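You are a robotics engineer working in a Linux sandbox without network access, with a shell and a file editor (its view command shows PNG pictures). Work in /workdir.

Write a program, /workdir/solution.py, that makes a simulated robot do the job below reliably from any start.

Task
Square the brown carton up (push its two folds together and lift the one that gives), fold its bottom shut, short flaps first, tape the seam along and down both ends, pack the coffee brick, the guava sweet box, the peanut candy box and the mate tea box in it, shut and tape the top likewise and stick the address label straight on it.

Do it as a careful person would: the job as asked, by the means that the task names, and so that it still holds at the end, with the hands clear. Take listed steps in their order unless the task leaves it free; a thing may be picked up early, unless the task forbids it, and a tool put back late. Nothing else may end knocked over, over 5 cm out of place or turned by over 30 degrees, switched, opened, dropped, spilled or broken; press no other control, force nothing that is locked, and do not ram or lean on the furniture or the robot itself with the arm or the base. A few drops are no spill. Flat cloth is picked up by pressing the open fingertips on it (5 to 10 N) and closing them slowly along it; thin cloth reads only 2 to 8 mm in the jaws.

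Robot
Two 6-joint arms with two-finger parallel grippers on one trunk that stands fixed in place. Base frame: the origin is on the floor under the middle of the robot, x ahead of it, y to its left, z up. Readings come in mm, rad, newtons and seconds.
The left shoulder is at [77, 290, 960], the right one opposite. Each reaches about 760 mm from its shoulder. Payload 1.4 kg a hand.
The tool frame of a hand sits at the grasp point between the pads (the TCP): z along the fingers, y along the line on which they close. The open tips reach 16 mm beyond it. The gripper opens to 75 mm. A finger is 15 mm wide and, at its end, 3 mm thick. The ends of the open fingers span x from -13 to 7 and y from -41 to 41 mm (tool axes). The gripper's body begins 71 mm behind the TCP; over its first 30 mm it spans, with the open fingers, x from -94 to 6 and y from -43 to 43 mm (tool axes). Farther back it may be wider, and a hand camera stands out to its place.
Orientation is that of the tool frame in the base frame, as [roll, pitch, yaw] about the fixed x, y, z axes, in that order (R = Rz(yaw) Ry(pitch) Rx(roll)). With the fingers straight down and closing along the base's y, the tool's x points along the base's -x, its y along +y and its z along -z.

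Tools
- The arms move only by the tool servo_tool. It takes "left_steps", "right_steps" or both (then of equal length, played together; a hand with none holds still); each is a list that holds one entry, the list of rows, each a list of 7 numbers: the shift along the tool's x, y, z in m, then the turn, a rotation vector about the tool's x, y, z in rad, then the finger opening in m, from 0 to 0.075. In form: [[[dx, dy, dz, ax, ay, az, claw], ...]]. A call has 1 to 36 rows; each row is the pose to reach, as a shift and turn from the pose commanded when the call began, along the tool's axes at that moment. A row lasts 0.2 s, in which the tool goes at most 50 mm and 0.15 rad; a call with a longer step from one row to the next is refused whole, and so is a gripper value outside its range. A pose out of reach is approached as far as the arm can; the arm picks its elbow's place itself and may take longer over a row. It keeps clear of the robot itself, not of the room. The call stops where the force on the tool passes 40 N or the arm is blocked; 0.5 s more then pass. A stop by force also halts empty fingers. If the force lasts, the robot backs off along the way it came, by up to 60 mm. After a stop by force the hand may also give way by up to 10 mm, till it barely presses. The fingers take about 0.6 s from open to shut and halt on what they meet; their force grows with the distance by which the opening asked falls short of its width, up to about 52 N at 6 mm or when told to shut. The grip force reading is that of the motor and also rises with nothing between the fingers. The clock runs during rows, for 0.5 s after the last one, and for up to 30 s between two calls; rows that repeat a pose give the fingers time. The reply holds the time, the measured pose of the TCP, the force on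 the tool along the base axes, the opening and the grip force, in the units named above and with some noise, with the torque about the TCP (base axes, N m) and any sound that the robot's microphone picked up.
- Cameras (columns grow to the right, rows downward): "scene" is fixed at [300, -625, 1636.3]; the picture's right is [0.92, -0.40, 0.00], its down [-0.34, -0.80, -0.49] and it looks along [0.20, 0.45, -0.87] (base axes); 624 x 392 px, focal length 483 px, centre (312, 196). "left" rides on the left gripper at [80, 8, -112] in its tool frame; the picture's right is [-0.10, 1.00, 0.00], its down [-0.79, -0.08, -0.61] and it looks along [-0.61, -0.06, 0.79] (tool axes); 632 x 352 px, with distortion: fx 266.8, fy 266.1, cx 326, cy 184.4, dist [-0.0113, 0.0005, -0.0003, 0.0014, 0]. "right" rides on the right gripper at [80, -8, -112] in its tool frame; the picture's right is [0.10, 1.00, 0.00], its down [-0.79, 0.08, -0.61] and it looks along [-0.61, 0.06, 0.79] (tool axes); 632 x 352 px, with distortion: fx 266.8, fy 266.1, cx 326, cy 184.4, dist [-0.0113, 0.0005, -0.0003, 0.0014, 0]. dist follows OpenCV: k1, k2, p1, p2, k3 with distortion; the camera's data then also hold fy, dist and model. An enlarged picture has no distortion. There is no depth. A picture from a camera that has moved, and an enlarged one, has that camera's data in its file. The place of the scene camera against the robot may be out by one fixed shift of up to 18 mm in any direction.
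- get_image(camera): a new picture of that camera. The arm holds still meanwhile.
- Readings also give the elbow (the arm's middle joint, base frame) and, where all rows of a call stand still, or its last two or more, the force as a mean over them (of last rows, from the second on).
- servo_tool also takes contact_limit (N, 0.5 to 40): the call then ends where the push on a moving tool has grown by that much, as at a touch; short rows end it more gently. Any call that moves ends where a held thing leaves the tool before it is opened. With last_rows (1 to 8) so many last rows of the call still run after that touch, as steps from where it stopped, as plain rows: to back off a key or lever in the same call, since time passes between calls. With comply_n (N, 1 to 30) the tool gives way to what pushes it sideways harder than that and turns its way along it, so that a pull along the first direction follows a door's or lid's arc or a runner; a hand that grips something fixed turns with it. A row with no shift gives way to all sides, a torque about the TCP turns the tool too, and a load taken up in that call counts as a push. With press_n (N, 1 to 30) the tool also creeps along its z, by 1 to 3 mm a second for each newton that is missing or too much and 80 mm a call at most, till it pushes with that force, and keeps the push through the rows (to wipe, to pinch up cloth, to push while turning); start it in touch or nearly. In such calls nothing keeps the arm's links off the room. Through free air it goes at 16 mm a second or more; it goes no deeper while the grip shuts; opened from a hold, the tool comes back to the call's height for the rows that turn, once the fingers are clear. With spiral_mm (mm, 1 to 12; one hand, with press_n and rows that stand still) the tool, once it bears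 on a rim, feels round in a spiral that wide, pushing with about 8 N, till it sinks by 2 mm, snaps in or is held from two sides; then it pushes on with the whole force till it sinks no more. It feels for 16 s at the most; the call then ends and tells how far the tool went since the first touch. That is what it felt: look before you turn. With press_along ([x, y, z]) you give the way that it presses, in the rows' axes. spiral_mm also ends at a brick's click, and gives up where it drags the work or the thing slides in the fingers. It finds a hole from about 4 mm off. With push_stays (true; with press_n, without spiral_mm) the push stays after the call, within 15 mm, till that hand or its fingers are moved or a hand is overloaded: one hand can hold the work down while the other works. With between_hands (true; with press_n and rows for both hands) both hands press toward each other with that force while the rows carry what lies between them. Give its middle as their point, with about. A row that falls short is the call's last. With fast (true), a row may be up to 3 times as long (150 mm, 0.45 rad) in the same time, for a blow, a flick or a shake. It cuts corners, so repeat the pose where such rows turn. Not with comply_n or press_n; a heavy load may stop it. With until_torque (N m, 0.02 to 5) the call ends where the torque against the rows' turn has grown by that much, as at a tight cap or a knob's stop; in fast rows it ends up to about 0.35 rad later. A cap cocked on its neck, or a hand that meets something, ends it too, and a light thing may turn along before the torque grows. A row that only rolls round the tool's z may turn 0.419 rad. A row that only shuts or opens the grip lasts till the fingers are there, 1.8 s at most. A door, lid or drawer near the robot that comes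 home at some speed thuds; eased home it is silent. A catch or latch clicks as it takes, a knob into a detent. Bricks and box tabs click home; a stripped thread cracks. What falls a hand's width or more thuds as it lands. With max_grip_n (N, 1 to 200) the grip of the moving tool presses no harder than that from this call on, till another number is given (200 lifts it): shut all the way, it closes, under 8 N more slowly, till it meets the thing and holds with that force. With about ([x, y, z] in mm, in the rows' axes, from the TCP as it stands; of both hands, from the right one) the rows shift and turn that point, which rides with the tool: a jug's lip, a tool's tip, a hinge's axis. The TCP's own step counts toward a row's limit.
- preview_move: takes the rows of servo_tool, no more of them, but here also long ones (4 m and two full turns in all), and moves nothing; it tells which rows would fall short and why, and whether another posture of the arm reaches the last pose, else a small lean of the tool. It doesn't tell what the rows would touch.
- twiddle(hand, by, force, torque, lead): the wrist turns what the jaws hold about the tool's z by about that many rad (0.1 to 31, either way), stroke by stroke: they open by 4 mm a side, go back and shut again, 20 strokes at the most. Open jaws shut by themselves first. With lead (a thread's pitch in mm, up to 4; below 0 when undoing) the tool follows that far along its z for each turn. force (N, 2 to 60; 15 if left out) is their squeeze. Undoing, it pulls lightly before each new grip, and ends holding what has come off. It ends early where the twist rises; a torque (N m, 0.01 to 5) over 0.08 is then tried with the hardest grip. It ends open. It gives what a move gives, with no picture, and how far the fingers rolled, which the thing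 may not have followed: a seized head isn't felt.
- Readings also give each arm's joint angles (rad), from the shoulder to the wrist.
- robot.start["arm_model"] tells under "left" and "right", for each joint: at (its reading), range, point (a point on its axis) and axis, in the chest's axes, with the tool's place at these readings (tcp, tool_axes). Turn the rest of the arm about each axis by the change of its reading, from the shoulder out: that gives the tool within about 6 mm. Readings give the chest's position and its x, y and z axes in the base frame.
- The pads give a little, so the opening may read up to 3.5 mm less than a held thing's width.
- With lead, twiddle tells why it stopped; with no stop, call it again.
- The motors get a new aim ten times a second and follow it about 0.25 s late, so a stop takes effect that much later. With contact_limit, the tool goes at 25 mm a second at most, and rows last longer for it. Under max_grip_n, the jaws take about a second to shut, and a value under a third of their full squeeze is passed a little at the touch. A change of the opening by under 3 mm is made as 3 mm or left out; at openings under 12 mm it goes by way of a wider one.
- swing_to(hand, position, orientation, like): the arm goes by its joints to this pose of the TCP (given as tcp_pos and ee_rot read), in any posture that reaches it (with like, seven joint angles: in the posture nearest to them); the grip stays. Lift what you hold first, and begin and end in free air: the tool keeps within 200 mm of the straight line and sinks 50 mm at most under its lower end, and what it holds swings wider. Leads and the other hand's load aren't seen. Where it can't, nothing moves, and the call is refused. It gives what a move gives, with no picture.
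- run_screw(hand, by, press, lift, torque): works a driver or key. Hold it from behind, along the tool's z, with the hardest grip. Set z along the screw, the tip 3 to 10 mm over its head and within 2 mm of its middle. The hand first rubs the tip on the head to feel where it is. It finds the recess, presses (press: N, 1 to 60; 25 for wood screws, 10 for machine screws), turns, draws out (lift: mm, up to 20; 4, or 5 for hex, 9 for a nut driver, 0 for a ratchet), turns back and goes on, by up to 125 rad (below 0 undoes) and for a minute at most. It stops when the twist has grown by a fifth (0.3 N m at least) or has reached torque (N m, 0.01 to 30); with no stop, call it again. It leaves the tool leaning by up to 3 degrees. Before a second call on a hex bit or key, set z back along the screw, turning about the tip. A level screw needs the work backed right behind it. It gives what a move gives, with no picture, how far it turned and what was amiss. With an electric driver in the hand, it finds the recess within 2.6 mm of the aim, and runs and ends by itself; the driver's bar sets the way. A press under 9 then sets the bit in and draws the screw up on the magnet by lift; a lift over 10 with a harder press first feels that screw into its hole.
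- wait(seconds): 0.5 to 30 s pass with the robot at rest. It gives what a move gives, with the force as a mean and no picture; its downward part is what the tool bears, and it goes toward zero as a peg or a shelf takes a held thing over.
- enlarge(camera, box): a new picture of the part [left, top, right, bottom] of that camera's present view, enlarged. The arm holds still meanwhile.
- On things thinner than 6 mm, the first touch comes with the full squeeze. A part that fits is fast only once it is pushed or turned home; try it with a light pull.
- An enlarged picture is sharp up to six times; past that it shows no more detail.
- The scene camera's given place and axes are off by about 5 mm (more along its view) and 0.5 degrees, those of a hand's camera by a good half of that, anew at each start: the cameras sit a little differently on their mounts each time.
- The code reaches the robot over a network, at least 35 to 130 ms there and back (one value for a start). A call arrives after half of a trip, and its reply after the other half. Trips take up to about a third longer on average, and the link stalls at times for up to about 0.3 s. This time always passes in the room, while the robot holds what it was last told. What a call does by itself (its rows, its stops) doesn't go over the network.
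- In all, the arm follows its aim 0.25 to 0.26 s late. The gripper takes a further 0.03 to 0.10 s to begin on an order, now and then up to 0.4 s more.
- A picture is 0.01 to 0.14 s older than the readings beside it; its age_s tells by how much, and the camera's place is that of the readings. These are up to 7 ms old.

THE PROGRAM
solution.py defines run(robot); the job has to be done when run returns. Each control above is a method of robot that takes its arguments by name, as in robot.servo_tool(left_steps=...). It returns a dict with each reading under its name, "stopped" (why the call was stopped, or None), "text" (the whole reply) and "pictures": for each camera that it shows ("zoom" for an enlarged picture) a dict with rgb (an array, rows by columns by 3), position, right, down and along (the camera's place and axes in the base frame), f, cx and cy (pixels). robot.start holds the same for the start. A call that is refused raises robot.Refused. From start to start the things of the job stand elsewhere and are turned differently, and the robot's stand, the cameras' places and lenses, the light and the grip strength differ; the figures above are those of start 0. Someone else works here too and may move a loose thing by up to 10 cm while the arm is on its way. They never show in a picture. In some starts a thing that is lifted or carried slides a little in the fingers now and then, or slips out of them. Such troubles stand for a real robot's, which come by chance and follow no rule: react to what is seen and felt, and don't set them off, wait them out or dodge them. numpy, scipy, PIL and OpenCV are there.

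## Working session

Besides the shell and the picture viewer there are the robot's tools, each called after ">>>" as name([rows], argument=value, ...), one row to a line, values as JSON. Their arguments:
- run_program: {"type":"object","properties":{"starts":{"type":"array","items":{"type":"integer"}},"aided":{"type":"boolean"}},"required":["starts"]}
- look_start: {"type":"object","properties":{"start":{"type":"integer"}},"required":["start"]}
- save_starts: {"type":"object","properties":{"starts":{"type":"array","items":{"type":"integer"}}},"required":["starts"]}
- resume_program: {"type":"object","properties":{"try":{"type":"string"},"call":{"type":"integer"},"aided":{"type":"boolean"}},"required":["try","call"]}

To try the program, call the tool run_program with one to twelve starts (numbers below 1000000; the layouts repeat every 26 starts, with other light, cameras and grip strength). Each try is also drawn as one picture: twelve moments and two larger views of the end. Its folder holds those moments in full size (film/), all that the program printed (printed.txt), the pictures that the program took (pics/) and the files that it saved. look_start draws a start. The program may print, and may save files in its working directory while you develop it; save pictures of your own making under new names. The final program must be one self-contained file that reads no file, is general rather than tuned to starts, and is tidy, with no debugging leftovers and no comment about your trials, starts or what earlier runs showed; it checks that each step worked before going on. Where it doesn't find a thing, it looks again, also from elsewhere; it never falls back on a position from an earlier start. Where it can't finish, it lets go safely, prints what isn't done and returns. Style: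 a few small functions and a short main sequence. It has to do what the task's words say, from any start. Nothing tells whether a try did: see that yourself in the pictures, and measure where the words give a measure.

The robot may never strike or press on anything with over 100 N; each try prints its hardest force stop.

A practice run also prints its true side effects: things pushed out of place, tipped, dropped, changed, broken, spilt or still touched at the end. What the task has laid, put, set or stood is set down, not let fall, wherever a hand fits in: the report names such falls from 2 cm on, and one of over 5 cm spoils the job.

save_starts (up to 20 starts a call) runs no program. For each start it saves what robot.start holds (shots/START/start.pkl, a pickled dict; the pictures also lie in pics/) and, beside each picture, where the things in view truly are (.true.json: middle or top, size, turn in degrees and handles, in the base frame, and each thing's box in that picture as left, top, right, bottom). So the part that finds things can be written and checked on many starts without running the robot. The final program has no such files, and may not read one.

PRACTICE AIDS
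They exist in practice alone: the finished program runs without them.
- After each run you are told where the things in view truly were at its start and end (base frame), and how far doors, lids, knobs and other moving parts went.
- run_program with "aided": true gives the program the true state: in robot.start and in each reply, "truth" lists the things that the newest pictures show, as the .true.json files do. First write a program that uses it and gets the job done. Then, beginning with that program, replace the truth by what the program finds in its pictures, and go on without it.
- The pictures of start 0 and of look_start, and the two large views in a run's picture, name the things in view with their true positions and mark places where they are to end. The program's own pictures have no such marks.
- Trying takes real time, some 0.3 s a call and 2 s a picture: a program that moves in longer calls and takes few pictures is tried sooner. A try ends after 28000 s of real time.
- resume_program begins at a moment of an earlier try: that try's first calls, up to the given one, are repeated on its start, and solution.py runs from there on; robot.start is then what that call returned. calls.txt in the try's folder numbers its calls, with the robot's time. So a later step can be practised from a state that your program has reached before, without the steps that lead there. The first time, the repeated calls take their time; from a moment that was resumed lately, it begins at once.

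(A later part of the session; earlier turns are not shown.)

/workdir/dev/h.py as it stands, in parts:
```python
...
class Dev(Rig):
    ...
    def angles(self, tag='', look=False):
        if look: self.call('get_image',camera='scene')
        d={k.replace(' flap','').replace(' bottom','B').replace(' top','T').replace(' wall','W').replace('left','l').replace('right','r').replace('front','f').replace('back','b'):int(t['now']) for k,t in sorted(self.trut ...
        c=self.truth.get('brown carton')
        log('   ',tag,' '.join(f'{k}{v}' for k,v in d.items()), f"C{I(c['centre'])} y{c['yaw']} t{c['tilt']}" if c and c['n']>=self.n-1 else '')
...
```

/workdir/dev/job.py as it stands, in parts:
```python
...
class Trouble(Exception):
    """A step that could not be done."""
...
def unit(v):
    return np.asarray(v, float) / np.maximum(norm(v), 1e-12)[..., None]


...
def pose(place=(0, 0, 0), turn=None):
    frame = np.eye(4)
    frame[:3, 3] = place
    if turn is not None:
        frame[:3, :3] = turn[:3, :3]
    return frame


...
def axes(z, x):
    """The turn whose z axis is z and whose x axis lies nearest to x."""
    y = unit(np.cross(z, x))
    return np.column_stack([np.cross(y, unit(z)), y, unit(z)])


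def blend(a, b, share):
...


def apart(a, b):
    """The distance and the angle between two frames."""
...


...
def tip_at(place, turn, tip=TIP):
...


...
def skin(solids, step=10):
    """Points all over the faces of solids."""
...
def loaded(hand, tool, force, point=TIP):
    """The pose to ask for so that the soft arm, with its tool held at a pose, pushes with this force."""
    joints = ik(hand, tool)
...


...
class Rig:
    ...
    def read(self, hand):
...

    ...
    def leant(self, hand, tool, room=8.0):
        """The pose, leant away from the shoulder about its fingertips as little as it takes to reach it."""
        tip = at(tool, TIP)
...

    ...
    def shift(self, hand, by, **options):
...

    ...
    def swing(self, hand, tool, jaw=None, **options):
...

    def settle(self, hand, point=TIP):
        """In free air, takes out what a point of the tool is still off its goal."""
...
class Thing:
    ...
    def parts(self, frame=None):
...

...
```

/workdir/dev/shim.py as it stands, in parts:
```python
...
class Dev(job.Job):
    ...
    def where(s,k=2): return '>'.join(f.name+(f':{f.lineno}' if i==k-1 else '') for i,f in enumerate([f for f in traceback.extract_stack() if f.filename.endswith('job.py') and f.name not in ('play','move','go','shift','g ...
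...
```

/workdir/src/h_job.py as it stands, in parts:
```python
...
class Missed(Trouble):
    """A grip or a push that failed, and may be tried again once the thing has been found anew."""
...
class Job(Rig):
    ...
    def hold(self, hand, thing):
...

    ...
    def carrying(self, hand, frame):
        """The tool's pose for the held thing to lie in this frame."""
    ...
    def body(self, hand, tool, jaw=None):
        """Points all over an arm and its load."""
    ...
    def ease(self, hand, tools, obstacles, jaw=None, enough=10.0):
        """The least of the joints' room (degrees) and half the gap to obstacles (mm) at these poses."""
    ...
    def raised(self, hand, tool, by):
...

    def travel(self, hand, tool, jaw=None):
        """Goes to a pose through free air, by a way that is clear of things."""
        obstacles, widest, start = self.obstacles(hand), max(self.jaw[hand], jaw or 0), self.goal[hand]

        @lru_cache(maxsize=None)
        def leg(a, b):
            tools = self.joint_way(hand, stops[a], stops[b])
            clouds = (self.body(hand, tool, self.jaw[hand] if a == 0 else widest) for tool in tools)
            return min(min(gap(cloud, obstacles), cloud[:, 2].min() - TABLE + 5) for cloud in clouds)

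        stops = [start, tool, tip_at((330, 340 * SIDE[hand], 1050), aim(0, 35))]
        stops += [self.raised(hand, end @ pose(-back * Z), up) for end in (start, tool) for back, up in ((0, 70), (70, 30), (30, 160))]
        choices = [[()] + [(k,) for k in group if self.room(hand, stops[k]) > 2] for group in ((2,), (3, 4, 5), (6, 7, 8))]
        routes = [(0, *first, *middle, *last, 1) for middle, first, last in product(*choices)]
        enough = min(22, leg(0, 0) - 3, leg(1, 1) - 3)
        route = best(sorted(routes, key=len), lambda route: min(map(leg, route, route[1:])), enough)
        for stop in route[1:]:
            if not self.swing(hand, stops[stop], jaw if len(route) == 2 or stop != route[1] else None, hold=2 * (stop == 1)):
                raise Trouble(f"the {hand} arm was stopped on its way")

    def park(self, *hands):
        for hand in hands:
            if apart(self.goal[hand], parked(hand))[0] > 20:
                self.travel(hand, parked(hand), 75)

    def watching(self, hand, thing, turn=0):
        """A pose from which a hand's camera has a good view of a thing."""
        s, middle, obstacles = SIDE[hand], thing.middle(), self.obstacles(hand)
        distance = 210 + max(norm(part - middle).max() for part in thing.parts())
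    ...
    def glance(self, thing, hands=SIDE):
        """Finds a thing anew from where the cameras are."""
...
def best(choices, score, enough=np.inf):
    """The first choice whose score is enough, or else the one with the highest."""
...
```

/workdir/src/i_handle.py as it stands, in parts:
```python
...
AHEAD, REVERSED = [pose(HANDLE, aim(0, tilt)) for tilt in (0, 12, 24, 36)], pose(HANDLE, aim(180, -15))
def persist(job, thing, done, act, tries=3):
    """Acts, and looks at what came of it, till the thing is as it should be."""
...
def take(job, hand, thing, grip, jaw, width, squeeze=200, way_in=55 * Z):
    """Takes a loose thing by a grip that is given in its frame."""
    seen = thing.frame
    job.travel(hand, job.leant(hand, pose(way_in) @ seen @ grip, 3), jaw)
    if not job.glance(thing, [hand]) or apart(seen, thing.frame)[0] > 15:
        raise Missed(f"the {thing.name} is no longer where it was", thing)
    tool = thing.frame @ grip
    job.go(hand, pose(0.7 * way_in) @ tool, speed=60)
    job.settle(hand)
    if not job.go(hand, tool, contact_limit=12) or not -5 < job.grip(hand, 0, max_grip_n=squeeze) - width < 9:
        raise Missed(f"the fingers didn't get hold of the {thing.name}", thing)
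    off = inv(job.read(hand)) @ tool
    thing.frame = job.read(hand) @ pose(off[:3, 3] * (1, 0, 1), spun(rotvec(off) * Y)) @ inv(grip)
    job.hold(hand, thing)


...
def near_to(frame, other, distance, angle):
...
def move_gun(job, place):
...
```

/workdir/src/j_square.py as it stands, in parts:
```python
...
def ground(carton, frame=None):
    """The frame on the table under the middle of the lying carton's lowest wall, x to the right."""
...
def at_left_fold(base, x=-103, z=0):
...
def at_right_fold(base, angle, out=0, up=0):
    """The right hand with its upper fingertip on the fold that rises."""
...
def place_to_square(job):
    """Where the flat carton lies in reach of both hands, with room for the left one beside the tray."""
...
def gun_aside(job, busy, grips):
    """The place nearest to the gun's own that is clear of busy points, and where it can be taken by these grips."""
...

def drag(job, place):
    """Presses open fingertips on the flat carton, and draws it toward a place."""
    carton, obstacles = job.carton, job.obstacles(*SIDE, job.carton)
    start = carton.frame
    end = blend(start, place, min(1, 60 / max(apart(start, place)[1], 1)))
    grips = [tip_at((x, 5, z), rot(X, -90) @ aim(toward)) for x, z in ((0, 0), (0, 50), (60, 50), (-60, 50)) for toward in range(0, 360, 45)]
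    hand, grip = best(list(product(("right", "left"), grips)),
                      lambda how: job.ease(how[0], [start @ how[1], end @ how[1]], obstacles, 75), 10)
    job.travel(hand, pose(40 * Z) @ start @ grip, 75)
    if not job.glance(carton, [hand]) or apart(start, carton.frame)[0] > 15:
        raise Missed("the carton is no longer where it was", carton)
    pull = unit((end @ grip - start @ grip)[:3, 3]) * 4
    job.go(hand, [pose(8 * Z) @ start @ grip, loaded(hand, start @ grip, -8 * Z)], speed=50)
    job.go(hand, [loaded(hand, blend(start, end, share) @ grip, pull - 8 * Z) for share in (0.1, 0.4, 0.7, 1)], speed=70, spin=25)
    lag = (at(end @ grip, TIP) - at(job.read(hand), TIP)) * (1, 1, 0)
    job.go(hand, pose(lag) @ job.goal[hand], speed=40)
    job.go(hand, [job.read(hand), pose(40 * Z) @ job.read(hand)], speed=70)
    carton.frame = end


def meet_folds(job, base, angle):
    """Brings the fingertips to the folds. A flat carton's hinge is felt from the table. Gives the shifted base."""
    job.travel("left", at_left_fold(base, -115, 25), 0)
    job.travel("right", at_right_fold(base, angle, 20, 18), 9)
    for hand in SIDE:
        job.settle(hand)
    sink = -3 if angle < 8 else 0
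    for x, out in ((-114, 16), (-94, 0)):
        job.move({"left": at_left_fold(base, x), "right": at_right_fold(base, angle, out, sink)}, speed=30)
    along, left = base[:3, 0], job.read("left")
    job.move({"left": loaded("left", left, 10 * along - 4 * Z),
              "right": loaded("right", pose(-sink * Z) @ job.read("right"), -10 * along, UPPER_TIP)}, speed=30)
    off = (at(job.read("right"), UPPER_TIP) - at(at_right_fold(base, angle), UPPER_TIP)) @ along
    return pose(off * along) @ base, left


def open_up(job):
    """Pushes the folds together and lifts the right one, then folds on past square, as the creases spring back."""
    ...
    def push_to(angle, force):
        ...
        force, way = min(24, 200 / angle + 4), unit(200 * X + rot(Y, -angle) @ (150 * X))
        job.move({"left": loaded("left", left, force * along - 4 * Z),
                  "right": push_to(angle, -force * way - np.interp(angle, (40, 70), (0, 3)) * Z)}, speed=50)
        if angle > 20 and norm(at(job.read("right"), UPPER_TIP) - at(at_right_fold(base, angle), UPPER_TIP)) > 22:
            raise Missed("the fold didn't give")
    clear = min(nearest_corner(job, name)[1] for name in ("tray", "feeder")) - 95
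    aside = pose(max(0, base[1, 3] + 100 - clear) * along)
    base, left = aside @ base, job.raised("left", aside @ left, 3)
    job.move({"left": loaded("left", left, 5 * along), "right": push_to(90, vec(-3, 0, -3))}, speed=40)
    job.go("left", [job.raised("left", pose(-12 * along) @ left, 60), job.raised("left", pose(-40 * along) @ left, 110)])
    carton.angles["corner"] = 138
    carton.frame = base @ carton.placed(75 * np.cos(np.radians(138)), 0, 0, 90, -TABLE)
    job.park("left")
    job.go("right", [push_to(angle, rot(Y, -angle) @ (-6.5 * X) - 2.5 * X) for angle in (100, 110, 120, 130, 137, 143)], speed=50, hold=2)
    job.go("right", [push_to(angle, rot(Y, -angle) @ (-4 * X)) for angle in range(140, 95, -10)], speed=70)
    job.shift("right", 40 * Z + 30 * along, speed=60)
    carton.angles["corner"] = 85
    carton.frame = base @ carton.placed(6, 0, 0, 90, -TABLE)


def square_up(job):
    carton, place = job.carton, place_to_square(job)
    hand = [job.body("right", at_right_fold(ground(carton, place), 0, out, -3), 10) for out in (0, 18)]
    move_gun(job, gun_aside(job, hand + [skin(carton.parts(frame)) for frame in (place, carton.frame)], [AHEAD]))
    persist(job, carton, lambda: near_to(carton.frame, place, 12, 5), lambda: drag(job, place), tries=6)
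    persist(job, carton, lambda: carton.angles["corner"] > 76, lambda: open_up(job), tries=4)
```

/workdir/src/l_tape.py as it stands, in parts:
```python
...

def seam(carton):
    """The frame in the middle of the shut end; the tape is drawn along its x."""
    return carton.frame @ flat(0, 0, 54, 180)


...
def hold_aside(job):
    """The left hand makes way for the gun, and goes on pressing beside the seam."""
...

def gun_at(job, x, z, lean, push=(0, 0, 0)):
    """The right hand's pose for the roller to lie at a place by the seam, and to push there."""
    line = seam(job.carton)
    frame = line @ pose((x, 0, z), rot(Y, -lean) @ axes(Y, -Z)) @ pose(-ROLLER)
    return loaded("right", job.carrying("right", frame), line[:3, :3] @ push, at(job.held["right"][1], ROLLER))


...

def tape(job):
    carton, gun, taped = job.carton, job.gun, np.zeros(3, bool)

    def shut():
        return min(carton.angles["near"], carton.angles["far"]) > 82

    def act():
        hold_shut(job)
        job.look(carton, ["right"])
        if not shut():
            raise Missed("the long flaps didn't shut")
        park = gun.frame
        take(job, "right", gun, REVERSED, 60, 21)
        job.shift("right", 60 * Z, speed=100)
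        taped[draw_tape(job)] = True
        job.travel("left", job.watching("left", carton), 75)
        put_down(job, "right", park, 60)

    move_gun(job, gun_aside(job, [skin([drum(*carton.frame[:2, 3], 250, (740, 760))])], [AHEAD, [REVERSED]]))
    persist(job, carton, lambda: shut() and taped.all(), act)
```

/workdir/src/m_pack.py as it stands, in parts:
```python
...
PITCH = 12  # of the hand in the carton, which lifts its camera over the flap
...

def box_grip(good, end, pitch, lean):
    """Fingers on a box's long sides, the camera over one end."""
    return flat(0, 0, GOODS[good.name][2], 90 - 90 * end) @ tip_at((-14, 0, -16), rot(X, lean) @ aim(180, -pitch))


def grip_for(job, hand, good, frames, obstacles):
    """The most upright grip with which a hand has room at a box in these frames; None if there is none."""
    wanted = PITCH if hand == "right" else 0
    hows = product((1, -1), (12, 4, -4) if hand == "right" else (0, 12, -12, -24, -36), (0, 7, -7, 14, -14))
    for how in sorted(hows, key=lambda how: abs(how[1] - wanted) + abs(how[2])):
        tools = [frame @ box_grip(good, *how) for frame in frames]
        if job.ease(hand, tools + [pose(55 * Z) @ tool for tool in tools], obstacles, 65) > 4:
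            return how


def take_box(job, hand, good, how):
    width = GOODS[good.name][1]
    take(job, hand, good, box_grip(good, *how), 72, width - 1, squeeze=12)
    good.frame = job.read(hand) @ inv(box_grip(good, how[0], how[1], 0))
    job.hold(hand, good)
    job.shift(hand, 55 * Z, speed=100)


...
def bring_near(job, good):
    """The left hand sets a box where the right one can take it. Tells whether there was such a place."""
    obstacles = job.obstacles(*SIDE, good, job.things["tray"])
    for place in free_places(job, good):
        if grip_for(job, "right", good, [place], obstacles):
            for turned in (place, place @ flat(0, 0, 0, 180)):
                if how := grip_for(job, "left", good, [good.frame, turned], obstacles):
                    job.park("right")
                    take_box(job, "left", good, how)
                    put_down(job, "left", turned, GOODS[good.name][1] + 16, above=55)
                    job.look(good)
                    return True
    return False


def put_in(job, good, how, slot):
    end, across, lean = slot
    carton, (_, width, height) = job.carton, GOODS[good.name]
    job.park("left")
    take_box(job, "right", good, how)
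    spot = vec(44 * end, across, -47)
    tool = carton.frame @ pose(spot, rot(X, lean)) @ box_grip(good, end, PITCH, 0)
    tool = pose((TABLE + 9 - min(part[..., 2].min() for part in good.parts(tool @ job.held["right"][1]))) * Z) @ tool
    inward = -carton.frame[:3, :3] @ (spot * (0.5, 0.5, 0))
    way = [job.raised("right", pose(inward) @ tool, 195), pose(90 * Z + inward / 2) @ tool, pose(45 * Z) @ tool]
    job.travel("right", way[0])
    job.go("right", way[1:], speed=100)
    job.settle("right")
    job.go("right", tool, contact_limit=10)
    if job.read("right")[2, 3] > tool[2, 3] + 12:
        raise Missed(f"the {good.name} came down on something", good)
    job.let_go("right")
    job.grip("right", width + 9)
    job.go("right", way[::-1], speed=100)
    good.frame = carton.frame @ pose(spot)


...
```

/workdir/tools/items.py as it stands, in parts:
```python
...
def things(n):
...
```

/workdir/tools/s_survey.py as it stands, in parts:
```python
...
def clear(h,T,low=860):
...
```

```bash
cd /workdir
python3 - <<'E'
s=open('src/l_tape.py').read()
a=s.index('def gun_at'); b=s.index('def tape(job)')
s=s[:a]+'''def gun_at(job, x, z, lean, push=(0, 0, 0), off=(0, 0, 0)):
    """The right hand's pose for the roller to lie at a place by the seam, and to push there."""
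    line = seam(job.carton)
    frame = line @ pose(vec(x, 0, z) + off, rot(Y, -lean) @ axes(Y, -Z)) @ pose(-ROLLER)
    return loaded("right", job.carrying("right", frame), line[:3, :3] @ push, at(job.held["right"][1], ROLLER))


def hover(job, *places):
    job.go("right", [gun_at(job, *place) for place in places], speed=60, spin=30, hold=1)
    job.settle("right", at(job.held["right"][1], ROLLER))


def roll(job, inward, force, places):
    """Presses the tape on, place by place, and harder where no rip is heard from the roll.
    Tells for each place whether the tape took, and how far the face has given way."""
    off, took = FLEX * inward, []
    job.heard.clear()
    for x, z, lean in places:
        for more in (0, 1, 2.5):
            job.go("right", gun_at(job, x, z, lean, (force + more) * inward, off), speed=25, spin=25, hold=1)
            error = at(inv(seam(job.carton)) @ job.gun.frame, ROLLER) - (x, 0, z)
            off = np.where(inward, np.clip(error, -15, 15), np.clip(off - 0.6 * error, -25, 25))
            if job.heard.count("rip") > sum(took):
                break
        took.append(job.heard.count("rip") > sum(took))
    return took, off @ inward - FLEX


def draw_tape(job):
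    """Rolls the tape up the right end, along the seam and down the left end. Tells where it took."""
    top = [(x, 12.5, np.interp(x, (-30, 45, 90), (0, -16, -32))) for x in range(-90, 91, 20)]
    job.travel("right", gun_at(job, -165, 10, 12))
    hover(job, (-136, -47, 12))
    took, slid = roll(job, X, 4.5, [(-116, z, 12) for z in (-47, -30, -12)])
    job.carton.frame = job.carton.frame @ pose(-slid * X)
    hover(job, (-126, -8, 12), (-122, 25, 5), (-90, 25, 0))
    took += roll(job, -Z, 7, top[:4])[0]
    hold_aside(job)
    took += roll(job, -Z, 7, top[4:])[0]
    hover(job, (92, 26, -36), (134, 22, -54), (132, -12, -56))
    for heights in ((-12,), (-30, -49)):  # lifted between them, as the roller would catch under the flaps' edge
        took += roll(job, -X, 4.5, [(116, z, -56) for z in heights])[0]
        job.go("right", [gun_at(job, 130, z, -56) for z in (heights[-1], -30)], speed=50)
    job.go("right", gun_at(job, 150, 50, -40), speed=60)
    job.go("left", job.raised("left", job.read("left") @ pose(-40 * Z), 30))
    return took


'''+s[b:].replace("np.zeros(3, bool)","np.zeros(16, bool)")
s=s.replace("def seam(carton)","FLEX = 4.0  # by how much the roller is read deeper than it lies when it presses\n\n\ndef seam(carton)")
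open('src/l_tape.py','w').write(s)

s=open('src/j_square.py').read()
a=s.index('def drag'); b=s.index('def meet_folds')
s=s[:a]+'''def drag(job, place):
    """Presses the carton flat with open fingertips, and draws it toward a place; to and fro if it has to turn."""
    carton, obstacles = job.carton, job.obstacles(*SIDE, job.carton)
    seen, high = carton.frame, 2 * (carton.frame[2, 3] - TABLE)
    start = ground(carton) @ pose((75, 0, 6), rot(X, 90))
    end = blend(start, place, min(1, 60 / max(apart(start, place)[1], 1)))
    grips = [tip_at((x, 5, z), rot(X, -90) @ aim(toward)) for x, z in ((0, 0), (0, 50), (60, 50), (-60, 50)) for toward in range(0, 360, 45)]
    hand, grip = best(list(product(("right", "left"), grips)),
                      lambda how: job.ease(how[0], [start @ how[1], end @ how[1]], obstacles, 75, 14), 14)
    job.travel(hand, job.raised(hand, start @ grip, high + 30), 75)
    if not job.glance(carton, [hand]) or apart(seen, carton.frame)[0] > 15:
        raise Missed("the carton is no longer where it was", carton)
    job.go(hand, [pose(8 * Z) @ start @ grip, loaded(hand, start @ grip, -6 * Z)], speed=50)
    grip = inv(start) @ job.read(hand)
    distance, angle = apart(start, end)
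    strokes = int(max(0, angle - distance / 5) / 6 + 0.6)
    way = [start] + [pose(20 * (-1) ** k * X) @ blend(start, end, k / (strokes + 1)) for k in range(1, strokes + 1)] + [end]
    job.go(hand, [loaded(hand, frame @ grip, 3 * unit((b @ grip - a @ grip)[:3, 3]) - 5 * Z)
                  for a, b in zip(way, way[1:]) for frame in (a, b)], speed=70, spin=25)
    lag = (at(end @ grip, TIP) - at(job.read(hand), TIP)) * (1, 1, 0)
    job.go(hand, pose(lag) @ job.goal[hand], speed=40)
    job.go(hand, [job.read(hand), job.raised(hand, job.read(hand), high + 30)], speed=70)
    carton.frame = end @ inv(start) @ seen


'''+s[b:]
s=s.replace('"right": push_to(90, vec(-3, 0, -3))}, speed=40)\n','"right": push_to(90, vec(-3, 0, -3))}, speed=40)\n    job.go("right", push_to(90, vec(-2.5, 0, -13)), speed=40)\n')
s=s.replace('''    job.go("right", [push_to(angle, rot(Y, -angle) @ (-6.5 * X) - 2.5 * X) for angle in (100, 110, 120, 130, 137, 143)], speed=50, hold=2)''',
'''    job.go("right", [push_to(angle, rot(Y, -angle) @ X * np.interp(angle, (95, 120), (-13, -6.5)) - 2.5 * X)
                     for angle in (100, 110, 120, 130, 137, 143)], speed=50, hold=2)''')
a=s.index('def square_up')
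s=s[:a]+'''def folds_in_reach(job):
    base, obstacles = ground(job.carton), job.obstacles(*SIDE, job.carton)
    return min(job.ease("left", [at_left_fold(base, -115, z) for z in (0, 25)], obstacles, 0),
               job.ease("right", [at_right_fold(base, *how) for how in ((0, 20), (45, 0), (90, 0))], obstacles, 10)) > 4


def square_up(job):
    carton, place = job.carton, place_to_square(job)
    base = ground(carton, place)

    def act():
        if near_to(ground(carton), base, 12, 5) or near_to(ground(carton), base, 25, 9) and folds_in_reach(job):
            open_up(job)
        else:
            drag(job, place)

    hand = [job.body("right", at_right_fold(base, 0, out, -3), 10) for out in (0, 18)]
    move_gun(job, gun_aside(job, hand + [skin(carton.parts(frame)) for frame in (place, carton.frame)], [AHEAD]))
    persist(job, carton, lambda: carton.angles["corner"] > 76, act, tries=10)
'''
open('src/j_square.py','w').write(s)

s=open('src/i_handle.py').read()
a=s.index('    seen = thing.frame'); b=s.index('    tool = thing.frame @ grip\n')
s=s[:a]+'''    first = thing.frame
    for _ in range(3):
        seen = thing.frame
        job.travel(hand, job.leant(hand, pose(way_in) @ seen @ grip, 3), jaw)
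        if not job.glance(thing, [hand]) or not near_to(first, thing.frame, 30, 12):
            raise Missed(f"the {thing.name} is no longer where it was", thing)
        if near_to(seen, thing.frame, 12, 8):
            break
'''+s[b:]
open('src/i_handle.py','w').write(s)

s=open('src/h_job.py').read()
s=s.replace('''    def travel(self, hand, tool, jaw=None):
        """Goes to a pose through free air, by a way that is clear of things."""
''','''    def route(self, hand, tool, jaw):
        """The stops of a way to a pose that is clear of things."""
''')
a=s.index("        route = best(sorted"); b=s.index("    def park")
s=s[:a]+'''        route = best(sorted(routes, key=len), lambda route: min(map(leg, route, route[1:])), enough)
        return [stops[k] for k in route[1:]]

    def travel(self, hand, tool, jaw=None):
        """Goes to a pose through free air."""
        for _ in range(3):
            *stops, _ = self.route(hand, tool, jaw)
            if all(self.swing(hand, stop, jaw if k else None) for k, stop in enumerate(stops)) and self.swing(hand, tool, jaw, hold=2):
                return
            self.go(hand, self.raised(hand, self.goal[hand], 40), speed=60)
        raise Trouble(f"the {hand} arm is stopped on its way")

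'''+s[b:]
open('src/h_job.py','w').write(s)

s=open('src/m_pack.py').read()
s=s.replace("def box_grip(good, end, pitch, lean):","def box_grip(good, end, pitch):").replace("rot(X, lean) @ aim(180, -pitch))","aim(180, -pitch))")
s=s.replace('''    wanted = PITCH if hand == "right" else 0
    hows = product((1, -1), (12, 4, -4) if hand == "right" else (0, 12, -12, -24, -36), (0, 7, -7, 14, -14))
    for how in sorted(hows, key=lambda how: abs(how[1] - wanted) + abs(how[2])):
        tools = [frame @ box_grip(good, *how) for frame in frames]
        if job.ease(hand, tools + [pose(55 * Z) @ tool for tool in tools], obstacles, 65) > 4:
            return how
''','''    for pitch, end in product((12, 4, 20, -4) if hand == "right" else (0, 12, -12, 24, -24, -36), (1, -1)):
        tools = [frame @ box_grip(good, end, pitch) for frame in frames]
        if job.ease(hand, tools + [pose(45 * Z) @ tool for tool in tools], obstacles, 65) > 3:
            return end, pitch
''')
s=s.replace('''    good.frame = job.read(hand) @ inv(box_grip(good, how[0], how[1], 0))
    job.hold(hand, good)
    job.shift(hand, 55 * Z, speed=100)
''','''    job.go(hand, job.leant(hand, pose(50 * Z) @ job.goal[hand], 3), speed=100)
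''').replace("box_grip(good, end, PITCH, 0)","box_grip(good, end, PITCH)").replace("above=55","above=45")
open('src/m_pack.py','w').write(s)
E
tools/d.sh 0-5 5 10 18 14 3 22
```

```text
== 10 parkT:729 L carton 1 | T:721 L carton 2 | pics 79 | real 44 s, sim 649 s, 275 calls
== 5 parkT:729 L carton 1 | pics 69 | real 45 s, sim 605 s, 255 calls
== 14 parkT:729 L carton 1 | tape:tape R 2 j3 | :721 R 2 j3 | job.Trouble: not all of the goods are in the carton | real 38 s, sim 468 s, 191 calls
== 18 pics 84 | real 44 s, sim 660 s, 281 calls
== 22 pics 79 | real 44 s, sim 649 s, 275 calls
== 3 job.Trouble: not all of the goods are in the carton | real 55 s, sim 821 s, 403 calls
```

```bash
cd /workdir; ls; wc -l src/*.py; ls runs | tail -20
```

```text
cal
ck
dev
pics
runs
shots
solution.py
src
start0
tools
view
  123 src/a_geometry.py
   82 src/b_arm.py
   31 src/c_view.py
  158 src/d_rig.py
  143 src/e_calibrate.py
   73 src/f_things.py
    8 src/g_find.py
  144 src/h_job.py
   79 src/i_handle.py
  141 src/j_square.py
  214 src/k_flaps.py
   98 src/l_tape.py
  101 src/m_pack.py
   41 src/n_label.py
   34 src/z_main.py
 1470 total
Run 081: hold 24 N ok (resists ~11 N). Left end still jams at z=-10 (force along roller->grip line). Tape is free-form; no rips over existing tape; gun must leave >72 mm to snap.
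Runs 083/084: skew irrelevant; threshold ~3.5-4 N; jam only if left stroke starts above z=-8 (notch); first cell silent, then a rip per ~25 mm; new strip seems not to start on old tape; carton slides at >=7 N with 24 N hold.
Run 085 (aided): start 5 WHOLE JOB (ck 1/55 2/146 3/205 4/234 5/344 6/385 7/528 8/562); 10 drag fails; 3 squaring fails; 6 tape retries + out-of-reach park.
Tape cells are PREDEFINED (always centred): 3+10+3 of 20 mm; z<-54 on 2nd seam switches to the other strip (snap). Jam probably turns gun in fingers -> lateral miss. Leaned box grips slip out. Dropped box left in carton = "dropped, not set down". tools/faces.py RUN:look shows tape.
078_start11
078_start2
078_start3
078_start4
078_start5
078_start6
078_start7
078_start8
078_start9
079_start5
079_start9
080_start9
081_start9
082_start9
083_start9
084_start9
085_start10
085_start3
085_start5
085_start6
```

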